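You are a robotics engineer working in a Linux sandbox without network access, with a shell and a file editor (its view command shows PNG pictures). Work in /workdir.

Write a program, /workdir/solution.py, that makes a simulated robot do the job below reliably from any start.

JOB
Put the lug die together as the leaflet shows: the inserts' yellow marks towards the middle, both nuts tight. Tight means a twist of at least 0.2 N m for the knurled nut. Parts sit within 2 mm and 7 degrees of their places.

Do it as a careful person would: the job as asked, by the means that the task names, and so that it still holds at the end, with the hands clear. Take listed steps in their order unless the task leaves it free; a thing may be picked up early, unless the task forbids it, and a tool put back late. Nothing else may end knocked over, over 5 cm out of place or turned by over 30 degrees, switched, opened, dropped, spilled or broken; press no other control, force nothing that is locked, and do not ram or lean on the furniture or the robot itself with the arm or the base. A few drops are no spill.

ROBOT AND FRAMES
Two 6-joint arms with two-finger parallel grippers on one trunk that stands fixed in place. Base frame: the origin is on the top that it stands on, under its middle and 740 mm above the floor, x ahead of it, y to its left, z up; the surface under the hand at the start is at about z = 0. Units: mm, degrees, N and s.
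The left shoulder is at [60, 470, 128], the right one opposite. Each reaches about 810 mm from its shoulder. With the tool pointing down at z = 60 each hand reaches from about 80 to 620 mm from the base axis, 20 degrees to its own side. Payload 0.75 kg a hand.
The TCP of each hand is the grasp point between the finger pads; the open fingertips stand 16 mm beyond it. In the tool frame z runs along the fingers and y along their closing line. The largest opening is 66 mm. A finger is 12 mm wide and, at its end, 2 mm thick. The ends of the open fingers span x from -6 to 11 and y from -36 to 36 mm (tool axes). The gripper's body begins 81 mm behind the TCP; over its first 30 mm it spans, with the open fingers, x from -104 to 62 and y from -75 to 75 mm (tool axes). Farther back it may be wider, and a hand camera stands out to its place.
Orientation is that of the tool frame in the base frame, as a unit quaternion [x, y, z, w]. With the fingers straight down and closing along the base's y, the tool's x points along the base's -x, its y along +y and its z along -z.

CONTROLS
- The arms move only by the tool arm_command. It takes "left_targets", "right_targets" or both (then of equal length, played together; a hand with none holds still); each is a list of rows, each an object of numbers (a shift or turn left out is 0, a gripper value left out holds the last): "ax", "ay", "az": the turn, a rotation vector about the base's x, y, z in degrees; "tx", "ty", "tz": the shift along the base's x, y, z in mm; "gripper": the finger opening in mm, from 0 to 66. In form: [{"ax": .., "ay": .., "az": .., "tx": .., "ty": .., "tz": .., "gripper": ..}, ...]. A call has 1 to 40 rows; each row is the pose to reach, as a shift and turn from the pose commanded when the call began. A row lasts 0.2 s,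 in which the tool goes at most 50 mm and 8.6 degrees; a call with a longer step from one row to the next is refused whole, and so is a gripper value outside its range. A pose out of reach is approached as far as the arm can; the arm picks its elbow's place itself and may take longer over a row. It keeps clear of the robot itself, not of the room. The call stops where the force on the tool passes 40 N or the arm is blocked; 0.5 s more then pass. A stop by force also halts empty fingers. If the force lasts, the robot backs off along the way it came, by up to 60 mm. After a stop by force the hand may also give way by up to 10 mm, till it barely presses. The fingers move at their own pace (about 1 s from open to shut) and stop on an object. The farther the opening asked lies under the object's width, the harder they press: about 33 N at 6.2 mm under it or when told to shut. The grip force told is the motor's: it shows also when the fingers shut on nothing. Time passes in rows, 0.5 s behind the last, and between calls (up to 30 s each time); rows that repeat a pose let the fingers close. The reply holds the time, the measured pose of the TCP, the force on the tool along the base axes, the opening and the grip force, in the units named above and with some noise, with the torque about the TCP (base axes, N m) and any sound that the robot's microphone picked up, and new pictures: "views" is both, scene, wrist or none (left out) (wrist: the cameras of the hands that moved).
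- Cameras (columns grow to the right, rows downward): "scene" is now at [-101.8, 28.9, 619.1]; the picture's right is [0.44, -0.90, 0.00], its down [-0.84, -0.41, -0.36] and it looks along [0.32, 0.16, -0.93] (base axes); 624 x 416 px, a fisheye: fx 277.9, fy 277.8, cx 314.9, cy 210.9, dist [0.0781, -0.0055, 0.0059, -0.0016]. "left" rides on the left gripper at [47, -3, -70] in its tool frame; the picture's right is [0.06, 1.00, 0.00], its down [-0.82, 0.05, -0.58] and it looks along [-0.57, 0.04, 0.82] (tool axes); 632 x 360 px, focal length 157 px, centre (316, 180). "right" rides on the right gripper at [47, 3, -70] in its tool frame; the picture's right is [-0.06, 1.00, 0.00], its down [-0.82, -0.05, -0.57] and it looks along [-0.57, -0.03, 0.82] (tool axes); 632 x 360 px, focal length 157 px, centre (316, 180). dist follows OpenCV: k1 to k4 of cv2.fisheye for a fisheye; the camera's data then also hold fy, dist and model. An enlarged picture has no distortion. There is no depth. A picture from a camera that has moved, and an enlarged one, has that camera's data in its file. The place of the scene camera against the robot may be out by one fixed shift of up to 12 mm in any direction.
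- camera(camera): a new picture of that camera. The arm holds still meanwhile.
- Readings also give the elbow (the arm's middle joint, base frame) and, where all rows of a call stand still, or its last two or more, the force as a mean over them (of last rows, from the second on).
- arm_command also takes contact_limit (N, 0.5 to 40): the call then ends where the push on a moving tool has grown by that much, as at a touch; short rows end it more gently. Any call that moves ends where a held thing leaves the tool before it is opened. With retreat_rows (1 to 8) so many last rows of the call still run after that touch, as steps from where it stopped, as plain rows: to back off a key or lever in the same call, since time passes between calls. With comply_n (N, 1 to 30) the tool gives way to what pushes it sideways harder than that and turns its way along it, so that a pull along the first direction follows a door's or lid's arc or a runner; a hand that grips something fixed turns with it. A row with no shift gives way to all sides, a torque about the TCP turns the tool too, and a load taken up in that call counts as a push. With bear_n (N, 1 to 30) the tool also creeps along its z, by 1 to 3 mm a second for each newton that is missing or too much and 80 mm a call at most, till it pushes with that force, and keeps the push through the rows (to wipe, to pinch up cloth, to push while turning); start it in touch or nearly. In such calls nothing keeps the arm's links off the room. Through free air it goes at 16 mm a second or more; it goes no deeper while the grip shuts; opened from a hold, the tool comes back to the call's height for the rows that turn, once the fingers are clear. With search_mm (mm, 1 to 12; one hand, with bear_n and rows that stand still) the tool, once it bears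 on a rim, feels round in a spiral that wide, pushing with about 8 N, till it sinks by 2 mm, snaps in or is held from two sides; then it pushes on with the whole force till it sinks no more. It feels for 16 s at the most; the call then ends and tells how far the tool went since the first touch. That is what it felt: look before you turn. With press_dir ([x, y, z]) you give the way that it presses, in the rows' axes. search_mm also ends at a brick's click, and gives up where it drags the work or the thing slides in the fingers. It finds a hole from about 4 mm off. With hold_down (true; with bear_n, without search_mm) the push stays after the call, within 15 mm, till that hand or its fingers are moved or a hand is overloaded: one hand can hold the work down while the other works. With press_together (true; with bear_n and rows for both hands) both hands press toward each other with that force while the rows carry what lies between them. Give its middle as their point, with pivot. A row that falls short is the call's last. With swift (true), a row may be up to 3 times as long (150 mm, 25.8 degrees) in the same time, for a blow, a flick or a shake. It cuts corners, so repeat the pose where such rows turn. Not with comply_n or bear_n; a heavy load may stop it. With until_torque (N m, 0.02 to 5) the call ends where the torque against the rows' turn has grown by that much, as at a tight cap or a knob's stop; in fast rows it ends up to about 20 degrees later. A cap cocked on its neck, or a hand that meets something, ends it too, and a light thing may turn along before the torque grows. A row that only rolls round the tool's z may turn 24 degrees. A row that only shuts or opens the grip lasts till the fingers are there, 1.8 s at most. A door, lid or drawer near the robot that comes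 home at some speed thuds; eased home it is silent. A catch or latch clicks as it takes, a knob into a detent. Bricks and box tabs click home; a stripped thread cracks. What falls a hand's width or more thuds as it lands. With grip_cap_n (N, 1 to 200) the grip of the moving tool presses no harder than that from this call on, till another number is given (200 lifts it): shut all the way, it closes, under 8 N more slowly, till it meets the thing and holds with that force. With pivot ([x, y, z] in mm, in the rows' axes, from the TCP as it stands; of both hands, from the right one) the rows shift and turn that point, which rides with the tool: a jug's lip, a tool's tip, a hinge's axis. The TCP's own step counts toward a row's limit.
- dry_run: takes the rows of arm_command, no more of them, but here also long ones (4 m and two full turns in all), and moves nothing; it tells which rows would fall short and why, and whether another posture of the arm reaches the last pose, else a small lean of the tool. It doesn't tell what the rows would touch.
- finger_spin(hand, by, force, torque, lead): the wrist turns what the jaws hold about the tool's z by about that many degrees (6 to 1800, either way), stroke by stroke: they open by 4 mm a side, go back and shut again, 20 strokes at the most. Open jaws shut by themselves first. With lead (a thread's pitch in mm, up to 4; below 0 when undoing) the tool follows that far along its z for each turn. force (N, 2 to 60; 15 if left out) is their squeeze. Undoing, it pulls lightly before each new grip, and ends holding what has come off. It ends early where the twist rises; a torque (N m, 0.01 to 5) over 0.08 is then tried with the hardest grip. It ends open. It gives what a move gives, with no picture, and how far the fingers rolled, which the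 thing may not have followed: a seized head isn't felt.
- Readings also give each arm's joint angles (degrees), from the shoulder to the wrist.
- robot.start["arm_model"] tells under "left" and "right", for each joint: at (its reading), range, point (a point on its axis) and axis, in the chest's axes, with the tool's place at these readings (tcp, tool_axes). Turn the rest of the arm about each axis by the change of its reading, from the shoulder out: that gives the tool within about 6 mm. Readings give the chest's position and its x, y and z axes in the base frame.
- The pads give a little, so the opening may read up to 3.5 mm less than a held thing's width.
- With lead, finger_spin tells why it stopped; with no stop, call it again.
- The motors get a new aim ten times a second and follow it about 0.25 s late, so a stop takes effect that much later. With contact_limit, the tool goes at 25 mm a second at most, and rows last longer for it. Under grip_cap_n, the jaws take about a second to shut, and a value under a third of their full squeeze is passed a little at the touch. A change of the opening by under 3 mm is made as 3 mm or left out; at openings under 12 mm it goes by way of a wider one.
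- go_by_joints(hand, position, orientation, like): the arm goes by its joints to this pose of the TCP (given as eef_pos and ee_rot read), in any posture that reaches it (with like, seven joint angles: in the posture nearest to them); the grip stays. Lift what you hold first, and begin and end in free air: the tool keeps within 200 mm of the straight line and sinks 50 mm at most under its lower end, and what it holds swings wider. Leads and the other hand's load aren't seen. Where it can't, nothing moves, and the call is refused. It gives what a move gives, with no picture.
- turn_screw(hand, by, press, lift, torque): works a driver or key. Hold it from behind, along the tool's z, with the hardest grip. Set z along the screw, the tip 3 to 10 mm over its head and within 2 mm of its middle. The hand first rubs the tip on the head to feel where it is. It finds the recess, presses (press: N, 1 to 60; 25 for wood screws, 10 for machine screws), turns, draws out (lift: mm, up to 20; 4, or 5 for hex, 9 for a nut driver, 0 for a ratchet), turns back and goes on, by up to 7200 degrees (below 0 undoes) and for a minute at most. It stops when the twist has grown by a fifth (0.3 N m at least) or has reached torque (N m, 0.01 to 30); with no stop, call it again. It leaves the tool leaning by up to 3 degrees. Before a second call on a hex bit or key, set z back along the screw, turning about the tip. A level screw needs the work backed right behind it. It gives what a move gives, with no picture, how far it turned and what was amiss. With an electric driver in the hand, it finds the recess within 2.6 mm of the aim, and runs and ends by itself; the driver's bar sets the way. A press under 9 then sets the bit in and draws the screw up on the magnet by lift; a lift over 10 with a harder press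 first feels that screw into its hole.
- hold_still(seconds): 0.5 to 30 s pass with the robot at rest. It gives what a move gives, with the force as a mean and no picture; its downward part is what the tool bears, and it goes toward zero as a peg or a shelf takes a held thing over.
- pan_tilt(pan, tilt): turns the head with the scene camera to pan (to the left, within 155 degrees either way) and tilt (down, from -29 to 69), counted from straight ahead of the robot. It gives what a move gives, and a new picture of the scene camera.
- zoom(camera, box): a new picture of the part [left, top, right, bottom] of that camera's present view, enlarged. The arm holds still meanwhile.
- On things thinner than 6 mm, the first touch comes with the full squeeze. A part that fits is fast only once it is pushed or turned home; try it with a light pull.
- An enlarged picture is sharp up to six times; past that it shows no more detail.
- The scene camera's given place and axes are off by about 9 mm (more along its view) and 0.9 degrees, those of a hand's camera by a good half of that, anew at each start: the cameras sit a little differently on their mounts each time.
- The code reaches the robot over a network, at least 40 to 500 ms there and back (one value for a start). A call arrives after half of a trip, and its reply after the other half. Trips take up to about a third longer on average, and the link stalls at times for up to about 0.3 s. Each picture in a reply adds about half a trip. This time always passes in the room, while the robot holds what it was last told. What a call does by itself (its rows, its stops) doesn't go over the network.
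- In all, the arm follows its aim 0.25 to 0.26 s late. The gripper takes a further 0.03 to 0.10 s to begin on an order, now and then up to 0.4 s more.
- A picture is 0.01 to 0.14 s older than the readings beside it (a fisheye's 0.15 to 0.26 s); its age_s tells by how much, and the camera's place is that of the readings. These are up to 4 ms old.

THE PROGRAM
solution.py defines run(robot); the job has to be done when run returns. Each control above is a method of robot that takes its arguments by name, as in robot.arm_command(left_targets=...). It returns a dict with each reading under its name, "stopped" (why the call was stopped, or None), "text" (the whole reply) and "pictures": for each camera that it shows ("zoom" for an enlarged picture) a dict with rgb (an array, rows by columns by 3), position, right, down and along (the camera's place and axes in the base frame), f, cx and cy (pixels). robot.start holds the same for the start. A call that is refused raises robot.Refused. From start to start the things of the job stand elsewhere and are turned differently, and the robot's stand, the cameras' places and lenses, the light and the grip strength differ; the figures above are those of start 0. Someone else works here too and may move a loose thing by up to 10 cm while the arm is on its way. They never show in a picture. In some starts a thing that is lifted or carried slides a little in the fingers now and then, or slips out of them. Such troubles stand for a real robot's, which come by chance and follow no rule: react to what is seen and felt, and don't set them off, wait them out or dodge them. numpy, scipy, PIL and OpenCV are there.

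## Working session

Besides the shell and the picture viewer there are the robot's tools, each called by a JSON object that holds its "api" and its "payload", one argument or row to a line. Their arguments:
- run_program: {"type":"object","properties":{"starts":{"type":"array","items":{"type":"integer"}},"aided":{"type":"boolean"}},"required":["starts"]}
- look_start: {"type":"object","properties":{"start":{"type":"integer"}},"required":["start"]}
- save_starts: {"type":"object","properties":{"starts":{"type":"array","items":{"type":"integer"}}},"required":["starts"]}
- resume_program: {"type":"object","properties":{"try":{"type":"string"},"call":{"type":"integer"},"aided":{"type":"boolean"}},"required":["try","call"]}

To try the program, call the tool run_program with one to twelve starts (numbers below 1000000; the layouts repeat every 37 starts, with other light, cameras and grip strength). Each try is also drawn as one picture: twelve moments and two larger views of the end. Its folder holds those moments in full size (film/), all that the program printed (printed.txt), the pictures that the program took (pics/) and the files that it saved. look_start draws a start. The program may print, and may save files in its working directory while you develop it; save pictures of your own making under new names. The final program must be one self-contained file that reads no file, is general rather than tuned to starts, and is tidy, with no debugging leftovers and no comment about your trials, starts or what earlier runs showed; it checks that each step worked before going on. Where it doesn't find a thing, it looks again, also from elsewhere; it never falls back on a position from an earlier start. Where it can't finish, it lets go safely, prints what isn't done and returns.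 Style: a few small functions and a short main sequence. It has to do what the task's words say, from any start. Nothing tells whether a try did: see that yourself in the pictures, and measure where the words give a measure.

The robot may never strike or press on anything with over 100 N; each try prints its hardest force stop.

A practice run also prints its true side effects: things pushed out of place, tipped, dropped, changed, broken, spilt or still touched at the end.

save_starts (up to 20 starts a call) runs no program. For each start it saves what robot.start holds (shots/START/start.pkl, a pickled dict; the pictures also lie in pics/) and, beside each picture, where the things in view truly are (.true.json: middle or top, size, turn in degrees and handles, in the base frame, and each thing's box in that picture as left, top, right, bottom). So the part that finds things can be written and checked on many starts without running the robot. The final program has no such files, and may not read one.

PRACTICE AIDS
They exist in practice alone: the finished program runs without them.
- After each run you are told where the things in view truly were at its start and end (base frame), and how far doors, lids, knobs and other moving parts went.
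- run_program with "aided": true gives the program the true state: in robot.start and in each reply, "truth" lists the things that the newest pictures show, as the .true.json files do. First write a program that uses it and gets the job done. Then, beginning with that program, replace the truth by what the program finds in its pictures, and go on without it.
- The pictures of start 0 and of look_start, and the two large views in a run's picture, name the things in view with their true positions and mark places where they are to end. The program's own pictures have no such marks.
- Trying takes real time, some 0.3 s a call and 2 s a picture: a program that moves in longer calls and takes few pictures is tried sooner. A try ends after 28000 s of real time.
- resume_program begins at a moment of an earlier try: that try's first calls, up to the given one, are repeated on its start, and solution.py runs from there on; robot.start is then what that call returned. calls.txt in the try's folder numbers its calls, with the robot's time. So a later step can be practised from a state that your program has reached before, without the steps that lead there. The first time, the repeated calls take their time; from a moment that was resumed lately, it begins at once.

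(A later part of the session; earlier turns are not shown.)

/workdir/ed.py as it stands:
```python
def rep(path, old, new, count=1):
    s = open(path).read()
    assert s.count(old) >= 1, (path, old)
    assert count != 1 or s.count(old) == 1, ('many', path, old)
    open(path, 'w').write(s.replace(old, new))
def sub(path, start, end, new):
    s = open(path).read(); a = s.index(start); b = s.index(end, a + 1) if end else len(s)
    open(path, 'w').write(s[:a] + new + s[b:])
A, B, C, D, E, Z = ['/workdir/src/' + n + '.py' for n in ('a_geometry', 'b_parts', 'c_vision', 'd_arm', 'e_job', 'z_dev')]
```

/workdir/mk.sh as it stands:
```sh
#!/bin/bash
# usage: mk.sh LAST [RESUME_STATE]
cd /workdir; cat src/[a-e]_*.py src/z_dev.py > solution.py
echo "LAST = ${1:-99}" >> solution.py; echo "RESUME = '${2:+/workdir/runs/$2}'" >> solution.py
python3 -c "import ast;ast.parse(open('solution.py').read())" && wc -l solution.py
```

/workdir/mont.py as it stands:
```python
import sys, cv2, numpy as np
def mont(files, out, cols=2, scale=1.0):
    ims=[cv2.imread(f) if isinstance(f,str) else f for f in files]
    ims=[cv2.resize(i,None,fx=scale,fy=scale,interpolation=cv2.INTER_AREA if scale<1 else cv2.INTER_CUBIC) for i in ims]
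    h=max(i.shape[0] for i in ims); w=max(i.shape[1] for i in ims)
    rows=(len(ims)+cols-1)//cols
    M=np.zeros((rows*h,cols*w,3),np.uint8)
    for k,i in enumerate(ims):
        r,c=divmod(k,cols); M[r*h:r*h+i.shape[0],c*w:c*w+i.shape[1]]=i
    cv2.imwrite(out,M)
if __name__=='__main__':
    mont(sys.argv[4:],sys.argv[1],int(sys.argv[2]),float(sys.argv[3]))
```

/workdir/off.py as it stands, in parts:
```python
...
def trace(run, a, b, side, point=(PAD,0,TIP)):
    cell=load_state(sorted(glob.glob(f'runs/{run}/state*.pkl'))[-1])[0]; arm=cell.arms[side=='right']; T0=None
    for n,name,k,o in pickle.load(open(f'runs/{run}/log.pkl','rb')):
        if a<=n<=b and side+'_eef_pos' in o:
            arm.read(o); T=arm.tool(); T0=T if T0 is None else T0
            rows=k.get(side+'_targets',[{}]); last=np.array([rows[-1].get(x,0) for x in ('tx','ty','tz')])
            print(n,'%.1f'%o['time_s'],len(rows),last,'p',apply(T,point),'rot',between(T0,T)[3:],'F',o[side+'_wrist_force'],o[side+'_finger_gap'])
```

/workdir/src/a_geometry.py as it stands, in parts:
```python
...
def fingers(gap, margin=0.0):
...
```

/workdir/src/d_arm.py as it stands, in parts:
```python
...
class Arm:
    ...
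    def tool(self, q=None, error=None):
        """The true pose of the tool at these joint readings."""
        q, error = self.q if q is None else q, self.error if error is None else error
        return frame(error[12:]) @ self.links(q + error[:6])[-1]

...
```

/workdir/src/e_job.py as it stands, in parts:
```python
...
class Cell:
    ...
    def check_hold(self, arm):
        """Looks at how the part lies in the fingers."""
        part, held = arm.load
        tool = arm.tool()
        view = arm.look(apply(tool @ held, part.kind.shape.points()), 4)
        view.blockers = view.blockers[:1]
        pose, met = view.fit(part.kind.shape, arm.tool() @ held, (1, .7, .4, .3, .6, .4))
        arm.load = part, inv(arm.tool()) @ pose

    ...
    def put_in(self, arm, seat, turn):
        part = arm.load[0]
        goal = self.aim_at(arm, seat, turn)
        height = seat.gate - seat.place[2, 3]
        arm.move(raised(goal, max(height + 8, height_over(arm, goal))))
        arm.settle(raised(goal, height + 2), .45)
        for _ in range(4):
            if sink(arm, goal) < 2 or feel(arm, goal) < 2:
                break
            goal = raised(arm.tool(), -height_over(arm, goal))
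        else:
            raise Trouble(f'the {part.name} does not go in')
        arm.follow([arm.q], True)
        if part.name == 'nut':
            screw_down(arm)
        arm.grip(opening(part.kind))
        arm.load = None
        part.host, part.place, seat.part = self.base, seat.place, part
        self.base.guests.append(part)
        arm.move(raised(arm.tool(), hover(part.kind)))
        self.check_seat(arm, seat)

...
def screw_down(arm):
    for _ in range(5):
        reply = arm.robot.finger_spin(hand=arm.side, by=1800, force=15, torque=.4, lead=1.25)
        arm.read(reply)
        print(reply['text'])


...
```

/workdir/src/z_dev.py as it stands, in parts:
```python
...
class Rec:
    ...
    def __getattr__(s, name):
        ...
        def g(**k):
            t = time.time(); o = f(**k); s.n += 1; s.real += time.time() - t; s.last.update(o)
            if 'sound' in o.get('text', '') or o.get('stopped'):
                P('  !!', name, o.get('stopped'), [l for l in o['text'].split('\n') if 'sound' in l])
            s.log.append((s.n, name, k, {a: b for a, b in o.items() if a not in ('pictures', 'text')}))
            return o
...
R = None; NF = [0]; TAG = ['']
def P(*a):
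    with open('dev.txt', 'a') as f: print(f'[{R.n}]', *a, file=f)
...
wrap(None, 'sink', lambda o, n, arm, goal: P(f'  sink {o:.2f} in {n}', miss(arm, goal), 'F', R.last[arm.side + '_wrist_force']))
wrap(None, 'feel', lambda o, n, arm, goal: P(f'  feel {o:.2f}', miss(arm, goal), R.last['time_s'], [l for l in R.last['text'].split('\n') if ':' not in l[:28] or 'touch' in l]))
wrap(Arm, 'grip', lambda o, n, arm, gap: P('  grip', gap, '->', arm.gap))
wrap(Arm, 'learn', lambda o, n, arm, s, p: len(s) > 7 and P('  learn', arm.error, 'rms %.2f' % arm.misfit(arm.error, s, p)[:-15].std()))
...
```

{"api": "resume_program", "payload": {
  "try": "016_start4",
  "call": 285
}}

```text
start 4: the program ran to its end; ended at 973 s after 247 calls; force stops 0; side effects: none; picture: runs/018_start4/film.png
truly, at the start (base frame, mm): die base middle [220.0, 13.0, 43.0], turned -81.0 degrees; spacer rail middle [306.0, 216.0, 17.0], turned 59.0 degrees; spacer rail middle [248.0, 359.0, 17.0], turned -153.0 degrees; ejector plate middle [349.0, 81.0, 5.0], turned 171.0 degrees; ejector pin middle [166.0, -231.0, 32.0], turned -73.0 degrees; ejector pin middle [176.0, -263.0, 32.0], turned -73.0 degrees; ejector pin middle [186.0, -294.0, 32.0], turned -73.0 degrees; ejector pin middle [196.0, -326.0, 32.0], turned -73.0 degrees; return spring middle [281.0, -136.0, 12.0], turned -18.0 degrees; return spring middle [520.0, -245.0, 12.0], turned -20.0 degrees; holder plate middle [413.0, 386.0, 7.0], turned 22.0 degrees; runner block middle [228.0, 270.0, 8.0], turned 119.0 degrees; cavity insert middle [178.0, 166.0, 8.0], turned -68.0 degrees; cavity insert middle [542.0, 289.0, 8.0], turned 141.0 degrees; sprue cone middle [309.0, -82.0, 15.0], turned 121.0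 degrees; washer middle [298.0, -238.0, 15.0], turned -103.0 degrees
truly, at the end (base frame, mm): die base middle [219.0, 15.0, 43.0], turned -81.0 degrees; spacer rail middle [209.0, 77.0, 35.0], turned 99.0 degrees; spacer rail middle [229.0, -48.0, 35.0], turned 99.0 degrees; ejector plate middle [220.0, 15.0, 23.0], turned 99.0 degrees; ejector pin middle [202.0, 40.0, 47.0], turned -91.0 degrees; ejector pin middle [229.0, 44.0, 47.0], turned -126.0 degrees; ejector pin middle [211.0, -13.0, 47.0], turned -26.0 degrees; ejector pin middle [237.0, -9.0, 47.0], turned -81.0 degrees; return spring middle [214.0, 55.0, 40.0], turned 31.0 degrees; holder plate middle [219.0, 15.0, 59.0], turned -81.0 degrees; runner block middle [228.0, 270.0, 8.0], turned 119.0 degrees; cavity insert middle [178.0, 166.0, 8.0], turned -68.0 degrees; cavity insert middle [542.0, 289.0, 8.0], turned 141.0 degrees; sprue cone middle [309.0, -82.0, 15.0], turned 121.0 degrees; washer middle [298.0, -238.0, 15.0], turned -103.0 degrees; washer middle [287.0, -286.0, 15.0], turned -103.0 degrees
```

```bash
cd /workdir && cut -c1-170 runs/018_start4/dev.txt | grep -v "settle 1"
```

```text
[285] ===== STEP 3 ejector pin real 0 robot 0 sim None
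[285] PICK right ejector pin [ 169.57 -229.25   77.85] lean 0 q [ 66.  -6. 135.   1.  51. -13.]
[292]   fit 1 locate met 0.84 n 412 f 528 [-0.34  0.48  0.22  0.05 -0.21 -0.1 ]
[292]   fit 2 locate_guest met 0.76 n 74 f 528 [-0.11  0.11  0.02 -0.16 -0.03 -0.  ]
[301]   settle 0.7 in 4 [ 0.36  0.17 -0.67  0.17 -0.11 -0.08]
[302]   grip 0 -> 2.6
[303] PUT ejector pin [26.5 13.  20. ] turn -30
[307]   fit 3 check_hold met 0.55 n 41 f 926 [-0.33 -0.04 -0.03  0.01 -0.03  0.  ]
[308]   fit 4 locate met 0.86 n 399 f 364 [ 1.09 -0.24  0.    0.09 -0.14  0.07]
[308]   fit 5 locate_guest met 0.88 n 216 f 364 [ 0.04 -0.06 -0.    0.    0.   -0.11]
[311]   settle 0.45 in 2 [ 0.    0.07 -0.41  0.06 -0.02 -0.04]
[313]   sink 7.55 in 2 [ 0.82  1.4   7.55  0.54 -0.1  -0.19] F [2.5, 8.4, 9.8]
[314]   !! arm_command stopped in row 3 (right hand): it sank and bears again, or is held from two sides; the commanded pose is now the measured one []
[314]   feel -0.01 [-0.55  1.69 -0.01  1.41 -0.31 -0.16] 569.0 ["right joints allow a turn about the tool's z of: [170.0, -170.0]", 'the right tool went since the first t
[316]   grip 14 -> 13.8
[318]   fit 6 locate met 0.77 n 604 f 369 [ 0.93  1.38 -0.33  0.23 -0.05 -0.06]
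[318]   fit 7 locate_guest met 0.85 n 76 f 369 [ 0.15 -0.15  0.14 -0.15  0.37  0.  ]
[318] ===== STEP 4 ejector pin real 77 robot 77 sim 574.2
[318] PICK right ejector pin [ 180.07 -260.22   77.75] lean 0 q [ 61. -10. 139.   1.  51. -18.]
[322]   fit 8 locate met 0.86 n 402 f 560 [ 2.6  -1.53  0.3  -0.12 -0.06  0.63]
[322]   fit 9 locate_guest met 0.85 n 74 f 560 [-0.03  0.05  0.   -0.1   0.03  0.  ]
[331]   settle 0.7 in 2 [ 0.39  0.49  0.07  0.06 -0.11 -0.14]
[332]   grip 0 -> 2.6
[333] PUT ejector pin [ 26.5 -13.   20. ] turn -120
[337]   fit 10 check_hold met 0.69 n 44 f 942 [ 0.23 -0.29  0.01 -0.    0.01  0.  ]
[338]   fit 11 locate met 0.75 n 677 f 403 [-1.05 -1.14 -0.48 -0.33 -0.18 -0.07]
[338]   fit 12 locate_guest met 0.87 n 213 f 403 [ 0.47 -0.08  0.01  0.    0.01  0.08]
[345]   settle 0.45 in 6 [-0.12 -0.12 -0.19 -0.05 -0.04 -0.08]
[347]   sink 8.28 in 2 [ 1.01  2.18  8.28  0.94 -0.42 -0.07] F [0.6, 2.4, -0.6]
[348]   !! arm_command stopped in row 3 (right hand): it sank and bears again, or is held from two sides; the commanded pose is now the measured one []
[348]   feel 1.18 [ 0.28  1.08  1.18  0.81 -0.51 -0.05] 638.7 ["right joints allow a turn about the tool's z of: [80.0, -260.0]", 'the right tool went since the first tou
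[350]   grip 14 -> 13.8
[352]   fit 13 locate met 0.75 n 879 f 426 [-0.19  0.2  -0.4   0.08  0.15  0.09]
[352]   fit 14 locate_guest met 0.89 n 74 f 426 [ 0.18 -0.61 -0.01  0.14 -0.06  0.  ]
[352] ===== STEP 5 ejector pin real 166 robot 165 sim 643.8
[352] PICK right ejector pin [ 189.58 -294.33   78.39] lean 0 q [ 55. -15. 144.   1.  51. -25.]
[356]   fit 15 locate met 0.82 n 445 f 471 [ 1.71 -0.83  0.32 -0.08 -0.13 -0.28]
[356]   fit 16 locate_guest met 0.83 n 74 f 471 [-0.04 -0.    0.   -0.06  0.02 -0.  ]
[363]   settle 0.7 in 4 [-0.2  -0.45 -0.57 -0.17  0.02  0.62]
[364]   grip 0 -> 2.6
[365] PUT ejector pin [-26.5  13.   20. ] turn 30
[369]   fit 17 check_hold met 0.69 n 38 f 936 [ 0.16 -0.17  0.03  0.   -0.01 -0.  ]
[370]   fit 18 locate met 0.78 n 352 f 542 [ 0.69 -0.28 -0.03 -0.21 -0.02  0.06]
[370]   fit 19 locate_guest met 0.76 n 139 f 542 [ 0.18  0.02  0.   -0.    0.   -0.02]
[376]   settle 0.45 in 5 [ 0.34  0.01  0.31 -0.05 -0.03 -0.18]
[380]   sink 0.87 in 4 [ 0.48  1.61  0.87  0.53 -0.15 -0.16] F [-2.3, -6.1, 7.8]
[382]   grip 14 -> 14.6
[384]   fit 20 locate met 0.77 n 462 f 503 [-0.18  0.18 -0.35  0.16  0.26  0.07]
[384]   fit 21 locate_guest met 0.71 n 76 f 503 [-0.01 -0.09  0.16 -0.13  0.06 -0.  ]
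[384] ===== STEP 6 ejector pin real 238 robot 236 sim 701.3
[384] PICK right ejector pin [ 199.54 -327.7    48.11] lean 0 q [ 46. -19. 147.   1.  51.  -3.]
[388]   fit 22 locate met 0.83 n 443 f 409 [ 0.71 -0.75  0.51 -0.08 -0.23 -0.52]
[388]   fit 23 locate_guest met 0.77 n 74 f 409 [-0.18  0.05  0.01 -0.09 -0.01  0.  ]
[394]   settle 0.7 in 4 [ 0.21 -0.01  0.6  -0.1  -0.06 -0.07]
[395]   grip 0 -> 2.6
[396] PUT ejector pin [-26.5 -13.   20. ] turn -60
[400]   fit 24 check_hold met 0.49 n 42 f 942 [ 0.47 -0.27  0.03  0.    0.   -0.  ]
[401]   fit 25 locate met 0.75 n 866 f 353 [ 0.07 -0.55  0.94 -0.16 -0.19 -0.1 ]
[401]   fit 26 locate_guest met 0.91 n 216 f 353 [ 0.3  -0.35 -0.01  0.    0.    0.28]
[408]   settle 0.45 in 6 [-0.17 -0.35 -2.17 -0.08  0.08  0.05]
[411]   sink 1.60 in 3 [ 0.38  0.    1.6   0.27 -0.15  0.07] F [-2.3, -6.4, -0.9]
[413]   grip 14 -> 13.5
[415]   fit 27 locate met 0.84 n 1030 f 457 [-0.51  0.35  0.06  0.09 -0.08  0.03]
[415]   fit 28 locate_guest met 0.77 n 74 f 457 [ 0.37 -0.17 -0.03  0.16 -0.05  0.  ]
[415] ===== STEP 7 spring real 300 robot 298 sim 756.3
[415] PICK right spring [ 284.05 -133.8    60.  ] lean 0 q [ 56.  18. 105.   1.  56.  -5.]
[419]   fit 29 locate met 0.67 n 94 f 942 [ 0.24  0.8   0.54 -0.03  0.01 -0.  ]
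[423]   settle 0.7 in 2 [-0.4  -0.55 -0.68 -0.31  0.05  0.09]
[424]   grip 0 -> 10.9
[425] PUT spring [40.5  0.  27. ] turn 0
[429]   fit 30 check_hold met 0.86 n 57 f 936 [ 0.23 -0.11  0.12  0.03  0.2  -0.  ]
[430]   fit 31 locate met 0.78 n 401 f 689 [ 0.5   0.09 -0.52 -0.12  0.14  0.17]
[437]   settle 0.45 in 6 [-1.08  0.28  1.01  0.04  0.14  0.04]
[446]   sink 1.44 in 9 [ 0.49  1.16  1.44  1.15 -0.29  0.03] F [-5.8, -17.3, 4.2]
[448]   grip 22 -> 21.6
[450]   fit 32 locate met 0.75 n 481 f 614 [ 0.86 -0.29 -0.19 -0.19  0.05 -0.27]
[450]   fit 33 locate_guest met 0.65 n 94 f 614 [-0.31 -0.27  0.72  0.55  0.43 -0.  ]
[450] ===== STEP 8 spring real 388 robot 384 sim 815.0
[450] PICK right spring [ 524.04 -240.45  105.  ] lean 15 q [ 20.  36.  76.  17.  67. -93.]
[454]   fit 34 locate met 0.69 n 95 f 936 [-0.34  1.84  0.23 -0.1   0.09 -0.  ]
[464]   settle 0.7 in 4 [-1.51  0.37  0.55  0.17  0.54 -0.06]
[465]   grip 0 -> 10.9
[466] PUT spring [-40.5   0.   27. ] turn 0
[470]   fit 35 check_hold met 0.62 n 63 f 942 [ 0.06 -0.04  0.15  0.06  0.19  0.  ]
[471]   fit 36 locate met 0.82 n 542 f 474 [-1.06  0.32  0.    0.17  0.09 -0.04]
[478]   settle 0.45 in 6 [ 0.55 -0.05 -0.96 -0.02  0.06 -0.04]
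[486]   sink 0.23 in 8 [-0.02  1.83  0.23  0.94 -0.2  -0.03] F [-2.4, -5.5, 8.0]
[488]   grip 22 -> 21.6
[490]   fit 37 locate met 0.79 n 653 f 324 [-0.17 -0.05 -0.03  0.15  0.14 -0.11]
[490]   fit 38 locate_guest met 0.93 n 44 f 324 [ 0.5   0.54  0.35 -0.18  0.16 -0.  ]
[490] ===== STEP 9 holder plate real 468 robot 464 sim 880.4
[490] PICK left holder plate [410.99 391.5   22.78] lean 0 q [ 13.  14. 115.  -2.  52.  41.]
[497]   fit 39 locate met 0.94 n 434 f 256 [ 3.21 -5.03  2.44 -0.01 -0.28 -0.04]
[503]   settle 0.7 in 4 [ 0.32  0.49 -0.17  0.11 -0.01 -0.01]
[504]   grip 0 -> 53.8
[505] PUT holder plate [ 0.  0. 51.] turn 180
[509]   fit 40 check_hold met 0.87 n 386 f 224 [ 0.2   0.07  0.3  -0.02 -0.53 -0.09]
[510]   fit 41 locate met 0.80 n 382 f 538 [-0.9   0.12  0.71 -0.46  0.02  0.26]
[517]   settle 0.45 in 6 [ 0.07  0.46  1.5   0.01 -0.12  0.  ]
[521]   sink 34.25 in 4 [ 0.76 -2.53 34.25 -1.57 -0.5   0.05] F [1.5, -3.8, 10.3]
[522]   !! arm_command stopped in row 3 (left hand): it sank and bears again, or is held from two sides; the commanded pose is now the measured one []
[522]   feel 14.13 [ 0.98 -0.32 14.13 -1.5  -0.44 -0.18] 945.7 ["left joints allow a turn about the tool's z of: [170.0, -180.0]", 'the left tool went since the first tou
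[524]   sink 14.13 in 2 [ 0.06 -0.01 14.13 -0.39 -0.14  0.01] F [-1.2, 2.0, 10.4]
[525]   !! arm_command stopped in row 3 (left hand): it sank and bears again, or is held from two sides; the commanded pose is now the measured one []
[525]   feel 0.47 [-0.74  0.87  0.47 -0.68 -0.92 -0.07] 957.6 ["left joints allow a turn about the tool's z of: [170.0, -180.0]", 'the left tool went since the first touc
[527]   grip 64 -> 63.7
[529]   fit 42 locate met 0.72 n 575 f 392 [ 0.15  0.05  0.14 -0.04  0.09 -0.14]
[529]   fit 43 locate_guest met 0.71 n 294 f 392 [ 0.45  0.26  0.99 -0.05 -0.16  0.06]
[529] end of steps
```

```bash
cd /workdir && python3 mont.py v/a.png 3 0.75 $(ls runs/018_start4/fits/*.jpg | sed -n '2p;3p;5p;7p;10p;12p;24p;29p;30p;31p;33p;39p;40p;41p;43p')
```

```text
(no output)
```

View /workdir/v/a.png

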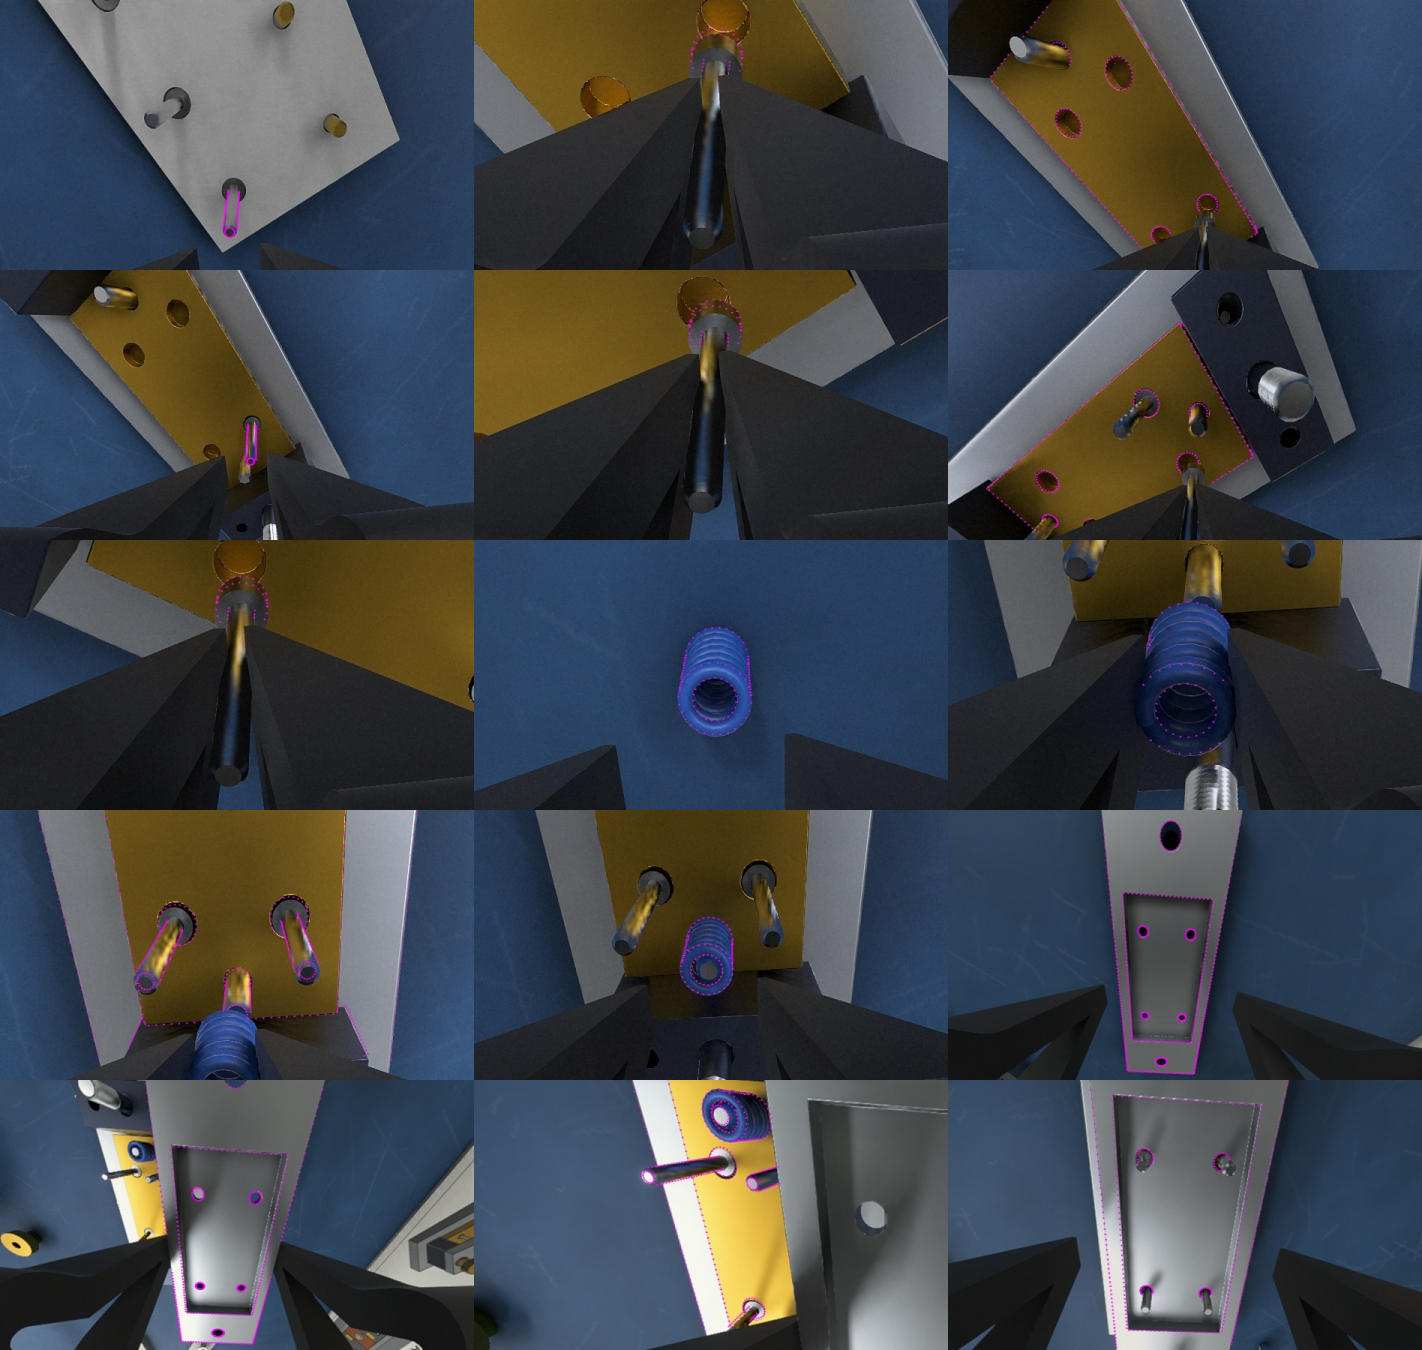

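```bash
cd /workdir
python3 - <<'E'
from ed import *
rep(E,"        view.blockers = view.blockers[:1]\n","        view.blockers = [(fingers(part.kind.width + 1.5, .4), tool)]\n")
rep(Z,"if 'sound' in o.get('text', '') or o.get('stopped'):","if 'sound' in o.get('text', '') or o.get('stopped') and 'search_mm' not in k:")
rep(Z,"R.last['time_s'], [l for l in R.last['text'].split('\\n') if ':' not in l[:28] or 'touch' in l]))","R.last['time_s'], str(R.last['stopped'])[30:90], [l[-20:] for l in R.last['text'].split('\\n') if 'touch' in l]))")
rep(E,"        print(reply['text'])","        P(reply['stopped'], arm.tool()[:3, 3], arm.gap, [l for l in reply['text'].split('\\n') if not any(w in l for w in ('right_' if arm.side == 'left' else 'left_', 'chest', 'head', 'joint', 'elbow', 'ee_rot'))])")
rep(E,"    for _ in range(5):\n        reply = arm.robot.finger_spin","    for _ in range(4):\n        reply = arm.robot.finger_spin")
E
./mk.sh 20 018_start4/state10.pkl
```

```text
1180 solution.py
```

{"api": "resume_program", "payload": {
  "try": "018_start4",
  "call": 529
}}

```text
start 4: the program ran to its end; ended at 1550 s after 268 calls; force stops 0; side effects: wd holder is still touched; wd washer1 is still touched; picture: runs/019_start4/film.png
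truly, at the start (base frame, mm): die base middle [220.0, 13.0, 43.0], turned -81.0 degrees; spacer rail middle [306.0, 216.0, 17.0], turned 59.0 degrees; spacer rail middle [248.0, 359.0, 17.0], turned -153.0 degrees; ejector plate middle [349.0, 81.0, 5.0], turned 171.0 degrees; ejector pin middle [166.0, -231.0, 32.0], turned -73.0 degrees; ejector pin middle [176.0, -263.0, 32.0], turned -73.0 degrees; ejector pin middle [186.0, -294.0, 32.0], turned -73.0 degrees; ejector pin middle [196.0, -326.0, 32.0], turned -73.0 degrees; return spring middle [281.0, -136.0, 12.0], turned -18.0 degrees; return spring middle [520.0, -245.0, 12.0], turned -20.0 degrees; holder plate middle [413.0, 386.0, 7.0], turned 22.0 degrees; runner block middle [228.0, 270.0, 8.0], turned 119.0 degrees; cavity insert middle [178.0, 166.0, 8.0], turned -68.0 degrees; cavity insert middle [542.0, 289.0, 8.0], turned 141.0 degrees; sprue cone middle [309.0, -82.0, 15.0], turned 121.0 degrees; washer middle [298.0, -238.0, 15.0], turned -103.0 degrees
truly, at the end (base frame, mm): die base middle [220.0, 15.0, 43.0], turned -81.0 degrees; spacer rail middle [209.0, 77.0, 35.0], turned 99.0 degrees; spacer rail middle [230.0, -47.0, 35.0], turned 99.0 degrees; ejector plate middle [220.0, 15.0, 23.0], turned 99.0 degrees; ejector pin middle [203.0, 38.0, 47.0], turned -96.0 degrees; ejector pin middle [229.0, 43.0, 47.0], turned -156.0 degrees; ejector pin middle [211.0, -13.0, 47.0], turned -7.0 degrees; ejector pin middle [237.0, -9.0, 47.0], turned -74.0 degrees; return spring middle [213.0, 56.0, 40.0], turned 31.0 degrees; holder plate middle [220.0, 15.0, 59.0], turned -81.0 degrees; runner block middle [220.0, 14.0, 67.0], turned 99.0 degrees; cavity insert middle [216.0, 40.0,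 67.0], turned -81.0 degrees; cavity insert middle [224.0, -12.0, 67.0], turned 99.0 degrees; core pin middle [221.0, 41.0, 75.0], turned -6.0 degrees; core pin middle [220.0, -13.0, 75.0], turned -48.0 degrees; sprue cone middle [220.0, 14.0, 80.0], turned -169.0 degrees
^
  File "solution.py", line 1122, in g
    o = f(*a, **k)
  File "solution.py", line 963, in put_in
    raise Trouble(f'the {part.name} does not go in')
<run_path>.Trouble: the washer does not go in
```

```bash
cd /workdir && cut -c1-190 runs/019_start4/dev.txt | grep -v "settle 1" | head -120
```

```text
[529] ===== STEP 10 runner block real 0 robot 0 sim None
[529] PICK left runner block [227.03 273.02 -59.65] lean 0 q [ 51.  -2. 136.  -2.  48.  -4.]
[533]   fit 1 locate met 0.88 n 112 f 936 [-2.6  -3.11  0.71 -0.06  0.02 -0.53]
[536]   settle 0.7 in 1 [ 0.37 -0.22 -0.14 -0.09 -0.19  0.09]
[537]   grip 0 -> 40.8
[538] PUT runner block [ 0.   0.  57.5] turn 180
[542]   fit 2 check_hold met 0.87 n 111 f 942 [ 0.3   0.01 -0.13 -0.03 -0.06  0.24]
[543]   fit 3 locate met 0.66 n 394 f 355 [ 0.55 -0.18  0.29  0.    0.08 -0.12]
[543]   fit 4 locate_guest met 0.55 n 211 f 355 [ 0.07 -0.02  0.    0.    0.   -0.02]
[546]   settle 0.45 in 2 [ 0.03 -0.21 -0.4   0.01  0.06  0.01]
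[550]   sink 0.90 in 4 [ 0.15 -0.64  0.9  -0.68 -0.29 -0.02] F [-2.0, 3.8, -0.3]
[552]   grip 51 -> 50.7
[554]   fit 5 locate met 0.67 n 627 f 470 [-0.18  0.22 -0.34 -0.03 -0.01  0.01]
[554]   fit 6 locate_guest met 0.83 n 112 f 470 [ 0.39  0.1   0.58 -0.21 -0.26 -0.01]
[554] ===== STEP 11 insert real 54 robot 54 sim 1014.5
[554] PICK left insert [541.13 295.14 141.79] lean -30 q [ 16.  24. 103.  23.  28. -36.]
[558]   fit 7 locate met 0.19 n 240 f 724 [-2.52  1.74  0.49  0.01 -0.   -1.68]
[559]   fit 8 locate met 0.72 n 241 f 468 [-7.51  1.88  0.97  0.02  0.04  0.48]
[564]   settle 0.7 in 1 [-0.5   0.37 -0.52 -0.06  0.2  -0.26]
[565]   grip 0 -> 40.8
[566] PUT insert [-26.5   0.   57.5] turn 0
[570]   fit 9 check_hold met 0.59 n 229 f 806 [-0.44 -0.04  1.11  0.06  0.08 -0.1 ]
[571]   fit 10 locate met 0.67 n 339 f 528 [ 0.2  -0.05  0.68 -0.26 -0.01 -0.09]
[571]   fit 11 locate_guest met 0.60 n 115 f 528 [-0.41  0.01  0.01  0.    0.   -0.17]
[576]   settle 0.45 in 4 [-0.21 -0.13 -0.48  0.19 -0.14 -0.16]
[579]   sink 12.19 in 3 [ 1.14 -2.14 12.19 -0.88 -0.3   0.25] F [-2.3, 5.6, 3.5]
[580]   feel 0.33 [ 0.79 -3.36  0.33 -0.51  0.18 -0.18] 1065.2 it sank and bears again, or is held from two sides; the comm [' [-0.3, -1.0, -11.8]']
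[582]   grip 51 -> 50.7
[584]   fit 12 locate met 0.56 n 472 f 661 [-1.67  0.65  0.19 -0.16 -0.15  0.46]
[584]   fit 13 locate_guest met 0.71 n 216 f 661 [ 0.69  0.28  0.53  0.36 -0.65 -0.75]
[584] ===== STEP 12 insert real 151 robot 149 sim 1070.0
[584] PICK left insert [177.79 168.19 -67.18] lean 0 q [ 69.   8. 122.  -2.  51.   7.]
[588]   fit 14 locate met 0.77 n 241 f 831 [ 0.93  2.34 -0.93 -0.01  0.15 -0.65]
[591]   settle 0.7 in 1 [ 0.5  -0.39 -0.26 -0.05  0.1   0.13]
[592]   grip 0 -> 40.8
[593] PUT insert [26.5 -0.  57.5] turn 0
[597]   fit 15 check_hold met 0.79 n 240 f 735 [ 0.27 -0.04  0.13  0.05 -0.15 -0.01]
[598]   fit 16 locate met 0.62 n 584 f 335 [ 0.77 -1.18  0.91 -0.17  0.01 -0.35]
[598]   fit 17 locate_guest met 0.49 n 157 f 335 [ 0.28 -0.01  0.   -0.    0.    0.02]
[605]   settle 0.45 in 6 [-0.28 -0.01 -0.12 -0.09  0.27 -0.02]
[611]   sink -0.96 in 6 [ 0.44 -0.93 -0.96 -0.43 -0.2   0.07] F [1.6, -4.1, 11.8]
[613]   grip 51 -> 50.7
[615]   fit 18 locate met 0.67 n 925 f 404 [-0.37  0.27  0.47 -0.14  0.3   0.02]
[615]   fit 19 locate_guest met 0.83 n 227 f 404 [-0.34 -0.02 -0.77 -0.01  0.25  0.1 ]
[615] ===== STEP 13 sprue cone real 223 robot 221 sim 1120.9
[615] PICK right sprue cone [311.04 -79.09   0.  ] lean 0 q [57. 28. 89.  1. 62. 55.]
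[622]   fit 20 locate met 1.00 n 20 f 942 [ 0.68  0.31  0.05 -0.   -0.   -0.  ]
[628]   settle 0.7 in 4 [-0.38 -0.08 -0.95 -0.06  0.09  0.14]
[629]   grip 0 -> 10.4
[630] PUT sprue cone [ 0.   0.  63.5] turn -30
[634]   fit 21 check_hold met 0.82 n 20 f 936 [ 0.63 -0.3   0.1   0.03  0.1  -0.  ]
[635]   fit 22 locate met 0.68 n 624 f 514 [ 0.01 -0.18  0.38  0.01 -0.01  0.35]
[635]   fit 23 locate_guest met 0.55 n 94 f 514 [-0.01  0.21  0.   -0.   -0.   -0.25]
[642]   settle 0.45 in 6 [-0.63  0.72  0.83  0.18  0.26  0.29]
[647]   sink 1.37 in 5 [ 0.58  2.18  1.37  0.91 -0.34 -0.09] F [-0.4, -2.3, 4.5]
[649]   grip 22 -> 21.6
[651]   fit 24 locate met 0.61 n 764 f 565 [ 0.08  0.08  0.44  0.03 -0.12 -0.1 ]
[651]   fit 25 locate_guest met 0.34 n 20 f 565 [-0.52  0.25 -0.21 -0.13 -0.27 -0.  ]
[651] ===== STEP 14 core pin real 302 robot 299 sim 1184.3
[651] PICK right core pin [ 140.6  -278.09   62.59] lean 0 q [ 68. -15. 146.   1.  49.   4.]
[655]   fit 26 locate met 0.91 n 338 f 293 [ 0.7  -0.38  0.53 -0.05 -0.22 -0.32]
[655]   fit 27 locate_guest met 0.97 n 39 f 293 [-0.11 -0.03  0.    0.01 -0.05  0.  ]
[659]   settle 0.7 in 1 [ 0.15 -0.48 -0.01 -0.19 -0.13 -0.21]
[660]   grip 0 -> 3.4
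[661] PUT core pin [-26.5   4.4  57.5] turn -15
[665]   fit 28 check_hold met 0.73 n 41 f 942 [ 0.41  0.01  0.   -0.02 -0.02  0.  ]
[666]   fit 29 locate met 0.67 n 374 f 743 [ 0.67  0.05  0.23 -0.09  0.04  0.51]
[666]   fit 30 locate_guest met 0.86 n 162 f 743 [-0.29  0.12  0.   -0.   -0.   -0.16]
[673]   settle 0.45 in 6 [ 0.37 -0.95 -0.86 -0.37 -0.01  0.08]
[677]   sink 5.45 in 4 [ 0.26  2.06  5.45  0.69 -0.11 -0.05] F [1.5, 6.1, 12.6]
[678]   feel 4.50 [ 0.89  0.42  4.5   1.49 -0.11  0.86] 1249.6  ['h: [0.7, -2.4, -0.8]']
[682]   sink 0.54 in 4 [ 0.28  1.61  0.54  1.22 -0.41 -0.71] F [0.0, 2.8, 20.0]
[684]   grip 15 -> 15.1
[686]   fit 31 locate met 0.54 n 518 f 382 [ 0.94 -0.    0.51  0.18 -0.06 -0.87]
[686]   fit 32 locate_guest met 0.76 n 33 f 382 [ 1.06  0.08  0.47 -0.04  0.41  0.  ]
[686] ===== STEP 15 core pin real 521 robot 518 sim 1261.1
[686] PICK right core pin [ 130.71 -247.23   77.27] lean 0 q [ 73. -10. 141.   1.  49.  -5.]
[690]   fit 33 locate met 0.95 n 299 f 340 [ 0.51 -1.52  0.37  0.11 -0.08  1.12]
[690]   fit 34 locate_guest met 0.79 n 39 f 340 [-0.07  0.04  0.01 -0.03 -0.03  0.  ]
[696]   settle 0.7 in 4 [-0.53  1.36 -0.17  0.28 -0.13 -0.13]
[697]   grip 0 -> 3.1
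[698] PUT core pin [26.5 -4.4 57.5] turn 180
[702]   fit 35 check_hold met 0.53 n 48 f 936 [ 0.28  0.02 -0.   -0.04  0.04  0.  ]
[703]   fit 36 locate met 0.61 n 582 f 500 [ 1.35  0.34 -0.54  0.28 -0.03  0.4 ]
[703]   fit 37 locate_guest met 0.88 n 167 f 500 [ 0.04  0.04  0.    0.   -0.    0.13]
[710]   settle 0.45 in 6 [-0.12 -0.33  4.04  0.03  0.15  0.03]
[713]   sink 14.58 in 3 [ 1.16  1.4  14.58  0.93 -0.56 -0.12] F [-1.9, -8.3, -1.2]
[714]   feel 5.37 [ 0.46 -3.    5.37  2.17 -0.66 -0.06] 1318.7  it sank and bears again, or is held from two sides; the com [': [-1.1, -5.1, -9.3]']
[716]   sink 5.11 in 2 [-0.04  1.83  5.11  0.75 -0.16  0.01] F [-4.0, -8.7, 0.1]
[717]   feel 3.66 [ 0.96  0.32  3.66  1.39 -0.09  1.17] 1339.3  ['h: [1.2, -1.9, -1.4]']
[719]   sink 2.72 in 2 [-0.16  2.22  2.72  0.58  0.01 -0.89] F [-2.4, 2.1, 18.8]
[720]   feel 2.27 [ 0.4   0.06  2.27  0.12 -0.21 -0.74] 1359.2  ['h: [0.3, -2.1, -0.6]']
[722]   sink 1.11 in 2 [-0.47  2.22  1.11  0.92 -0.13 -0.15] F [-4.1, -5.6, 10.6]
[724]   grip 15 -> 14.6
[726]   fit 38 locate met 0.63 n 613 f 397 [-2.93 -0.21  0.27  0.32 -0.11 -0.24]
[726]   fit 39 locate_guest met 0.65 n 33 f 397 [ 0.68  0.43 -0.27 -0.05  0.27 -0.  ]
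[726] ===== STEP 16 washer real 954 robot 950 sim 1367.9
[726] PICK right washer [ 301.97 -234.57   47.59] lean 0 q [ 44.   8. 121.   1.  50.  -5.]
[730]   fit 40 locate met 0.81 n 270 f 332 [ 0.93 -0.25  0.67 -0.01  0.04 -0.13]
[730]   fit 41 locate_guest met 0.61 n 61 f 332 [-0.01 -0.1   0.03 -0.01 -0.02 -0.  ]
[734]   settle 0.7 in 2 [ 0.37  0.51 -0.15  0.21 -0.03 -0.03]
[735]   grip 0 -> 16.4
[736] PUT washer [63.  0. 65.] turn 180
[741]   fit 42 check_hold met 0.41 n 61 f 936 [-0.05 -0.15  0.09 -0.   -0.04 -0.  ]
[742]   fit 43 locate met 0.64 n 472 f 387 [ 1.3   0.4   1.66  0.26 -0.55  0.16]
[749]   settle 0.45 in 6 [ 0.34 -0.02 -2.98 -0.31  0.05 -0.31]
[756]   sink 0.75 in 7 [ 0.07  1.04  0.75  0.78 -0.23  0.08] F [-3.5, -12.4, 1.1]
[758]   grip 27 -> 27.3
[760]   fit 44 locate met 0.58 n 719 f 404 [-1.    0.02  0.67  0.1  -0.18  0.27]
[760]   fit 45 locate_guest met 0.61 n 46 f 404 [ 0.47 -0.13 -0.01 -0.03  0.03 -0.  ]
[760] ===== STEP 17 washer real 1101 robot 1096 sim 1425.0
[760] PICK right washer [ 291.62 -282.53   32.47] lean 0 q [ 39.   2. 130.   1.  48.   5.]
[765]   fit 46 locate met 0.82 n 190 f 486 [-2.79  0.95  0.74 -0.11  0.07  0.56]
[765]   fit 47 locate_guest met 0.51 n 61 f 486 [ 0.21  0.01  0.02 -0.01 -0.   -0.  ]
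[768]   settle 0.7 in 1 [ 0.2  -0.13 -0.51 -0.18 -0.01 -0.16]
[769]   grip 0 -> 16.6
[770] PUT washer [-63.   0.  65.] turn 0
[774]   fit 48 check_hold met 0.35 n 61 f 936 [-0.08 -0.19  0.04 -0.   -0.04 -0.  ]
[775]   fit 49 locate met 0.72 n 516 f 401 [ 1.42 -0.85 -0.16  0.04 -0.46 -0.59]
[781]   settle 0.45 in 5 [-0.3  -0.29 -0.59 -0.06  0.17 -0.06]
```

```bash
cd /workdir && ls runs/019_start4/fits/*.jpg | wc -l; python3 mont.py v/a.png 3 0.75 $(ls runs/019_start4/fits/*.jpg | tail -n +19 | grep -v "_locate.jpg" | tail -18)
```

```text
49
```

View /workdir/v/a.png

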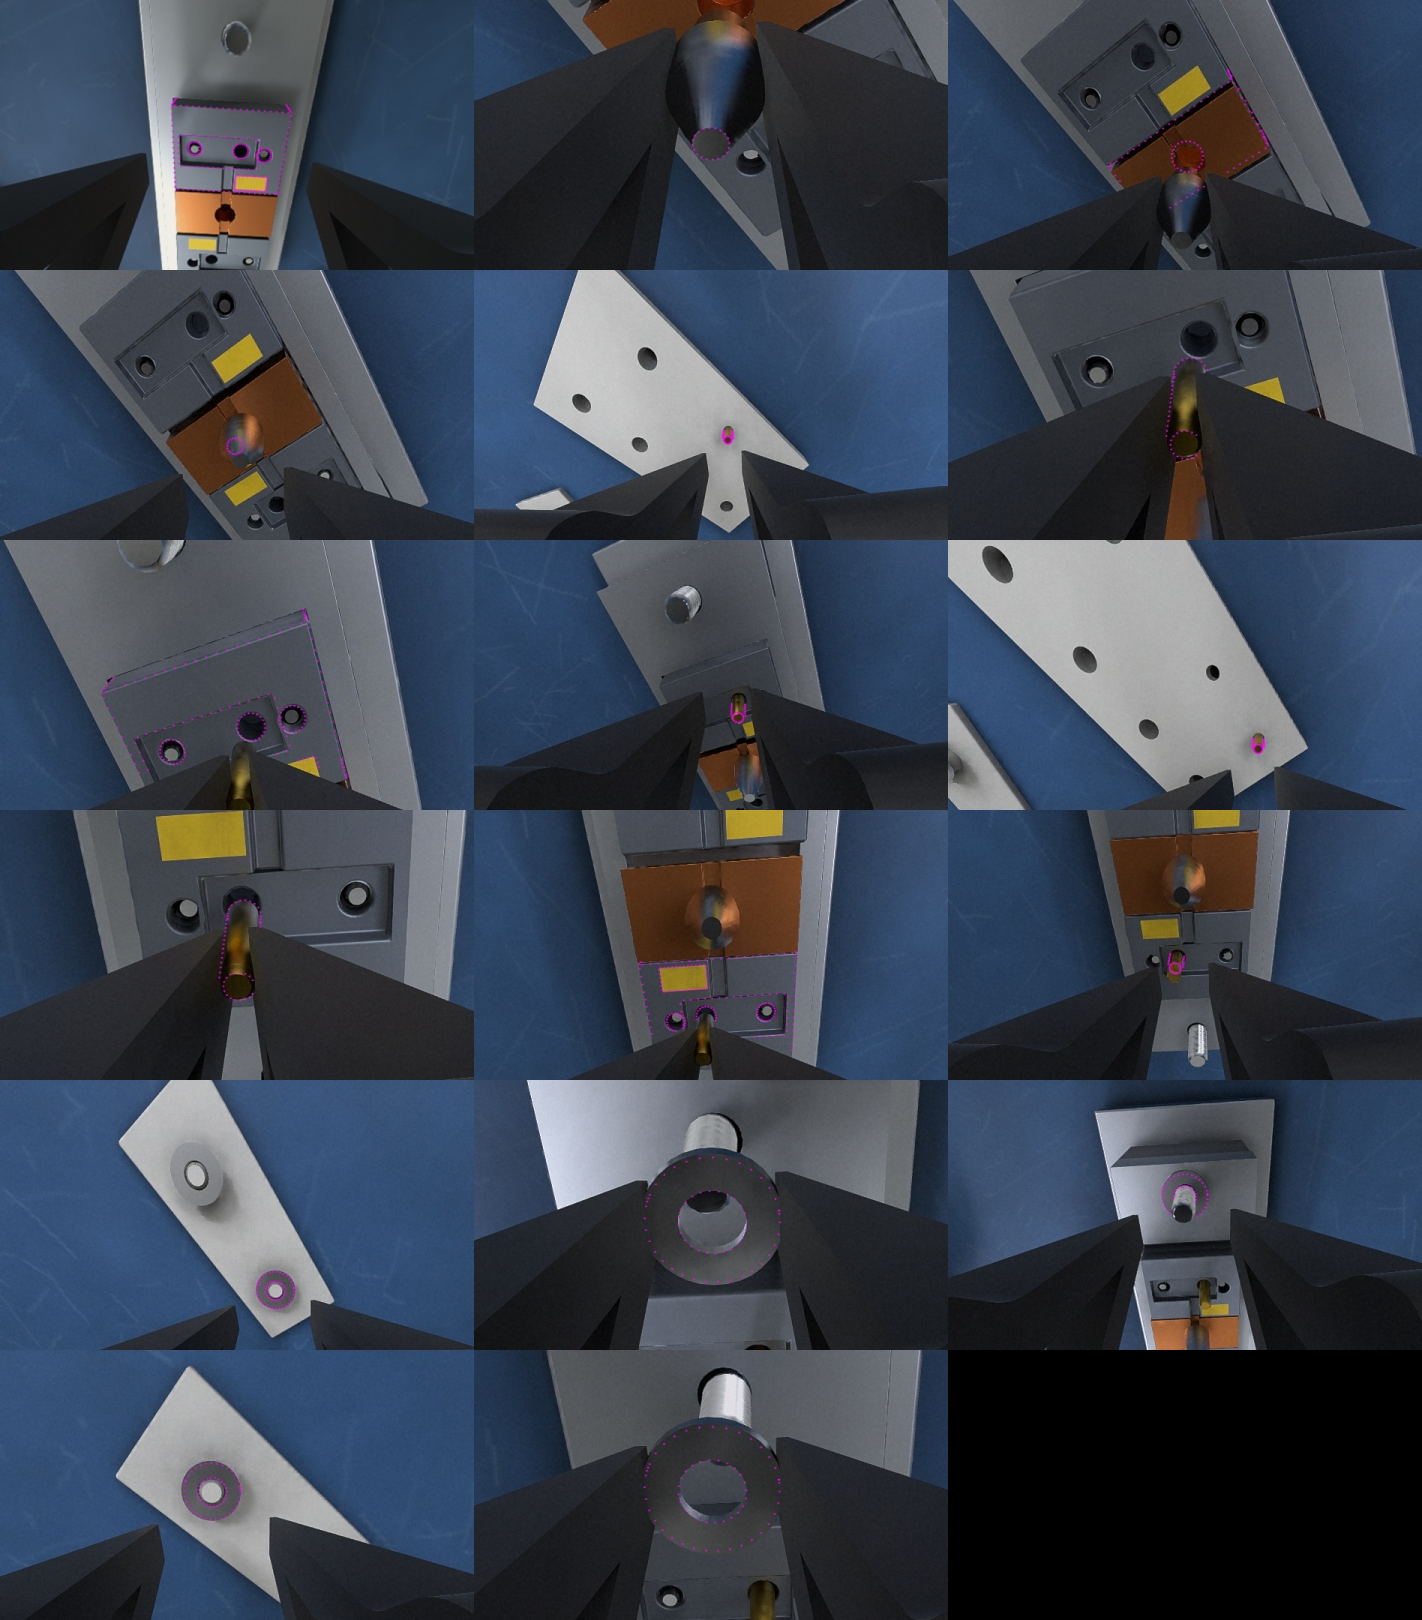

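```bash
cd /workdir && cut -c1-190 runs/019_start4/dev.txt | grep -v "settle 1" | tail -n +120 | head -12; python3 -c "
from off import *
trace('019_start4',780,800,'right',(3,0,13))"; python3 -c "
import cv2; im=cv2.imread('runs/019_start4/film.png'); cv2.imwrite('v/a.png',im[600:])"
```

```text
[781]   settle 0.45 in 5 [-0.3  -0.29 -0.59 -0.06  0.17 -0.06]
[787]   sink 4.06 in 6 [-0.04  0.89  4.06  0.57 -0.32 -0.01] F [-2.0, -6.2, 8.8]
[788]   feel 4.29 [-0.84  1.42  4.29  0.66 -1.13 -0.27] 1490.5  ['ch: [-0.8, 0.5, 0.1]']
[790]   sink 4.33 in 2 [-0.02 -0.06  4.33  0.57 -0.02 -0.06] F [3.8, 3.1, 10.5]
[791]   feel 4.05 [ 1.1  -0.35  4.05 -0.15  1.3   0.74] 1510.4  ['ch: [1.4, 0.0, -0.2]']
[793]   sink 4.02 in 2 [ 0.04  0.03  4.02  0.14  0.18 -0.16] F [-8.9, -7.0, 18.7]
[794]   feel 4.08 [-0.31  0.6   4.08 -0.08 -0.67  0.24] 1530.3  ['ch: [-0.7, 0.4, 0.0]']
[796]   sink 3.99 in 2 [ 0.04  0.09  3.99 -0.07 -0.09  0.32] F [-2.3, -15.3, 23.1]
[797]   feel 4.51 [-0.16  0.16  4.51  2.73 -1.56 -1.92] 1550.2  ['h: [-0.5, -0.3, 0.7]']
[797] TROUBLE the washer does not go in
[797] Traceback (most recent call last):
  File "solution.py", line 1170, in run
780 1463.5 3 [-0.26  0.24  1.1 ] p [231.17 -44.89  86.91] rot [0. 0. 0.] F [0.3, 1.1, -0.4] 16.6
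781 1464.9 3 [0.34 0.74 0.92] p [231.26 -44.35  87.19] rot [0.16 0.02 0.  ] F [0.2, -0.9, -1.3] 16.6
782 1466.3 3 [ 0.31  0.38 -3.99] p [232.37 -43.06  86.68] rot [ 0.47 -0.52  0.  ] F [0.0, -0.2, 0.3] 16.6
783 1467.8 3 [ 0.06  0.11 -4.  ] p [231.83 -43.21  83.45] rot [ 0.7  -0.41  0.01] F [0.8, 2.8, 4.4] 16.4
784 1469.2 3 [ 0.08  0.17 -6.01] p [231.62 -43.4   77.55] rot [ 0.7  -0.41  0.02] F [1.1, 2.5, 3.3] 16.4
785 1470.7 3 [ 0.08  0.17 -6.01] p [231.22 -43.64  70.76] rot [ 0.54 -0.42  0.04] F [-0.6, -3.0, 0.1] 16.4
786 1472.1 3 [ 0.06  0.11 -4.  ] p [231.5  -43.19  68.85] rot [ 0.7  -0.4   0.04] F [0.3, 0.8, 8.2] 16.4
787 1473.5 3 [ 0.06  0.11 -4.  ] p [231.51 -43.17  68.84] rot [ 0.79 -0.47  0.04] F [-2.0, -6.2, 8.8] 16.4
788 1490.5 3 [0 0 0] p [230.71 -42.64  69.07] rot [ 0.88 -1.29 -0.21] F [8.3, 13.0, 6.3] 16.1
789 1491.9 3 [ 0.06  0.11 -4.  ] p [230.64 -42.64  69.13] rot [ 1.31 -1.48 -0.2 ] F [6.6, 6.5, 10.2] 16.1
790 1493.3 3 [ 0.06  0.11 -4.  ] p [230.69 -42.71  69.11] rot [ 1.46 -1.3  -0.27] F [3.8, 3.1, 10.5] 16.1
791 1510.4 3 [0 0 0] p [231.81 -42.99  68.83] rot [0.74 0.02 0.53] F [-9.6, -10.7, 2.5] 16.1
792 1511.8 3 [ 0.06  0.11 -4.  ] p [231.84 -42.98  68.81] rot [0.79 0.27 0.53] F [-10.9, -11.8, 11.1] 16.1
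793 1513.3 3 [ 0.06  0.11 -4.  ] p [231.85 -42.96  68.81] rot [0.88 0.2  0.37] F [-8.9, -7.0, 18.7] 16.1
794 1530.3 3 [0 0 0] p [231.49 -42.4   68.86] rot [ 0.65 -0.65  0.77] F [-4.2, -20.0, 8.2] 16.1
795 1531.7 3 [ 0.06  0.11 -4.  ] p [231.52 -42.41  68.77] rot [ 0.58 -0.74  0.94] F [-4.9, -18.1, 15.8] 16.1
796 1533.2 3 [ 0.06  0.11 -4.  ] p [231.53 -42.31  68.77] rot [ 0.58 -0.74  1.1 ] F [-2.3, -15.3, 23.1] 16.1
797 1550.2 3 [0 0 0] p [231.33 -42.25  69.29] rot [ 3.36 -2.24 -1.15] F [-7.3, -29.0, 9.7] 16.1
```

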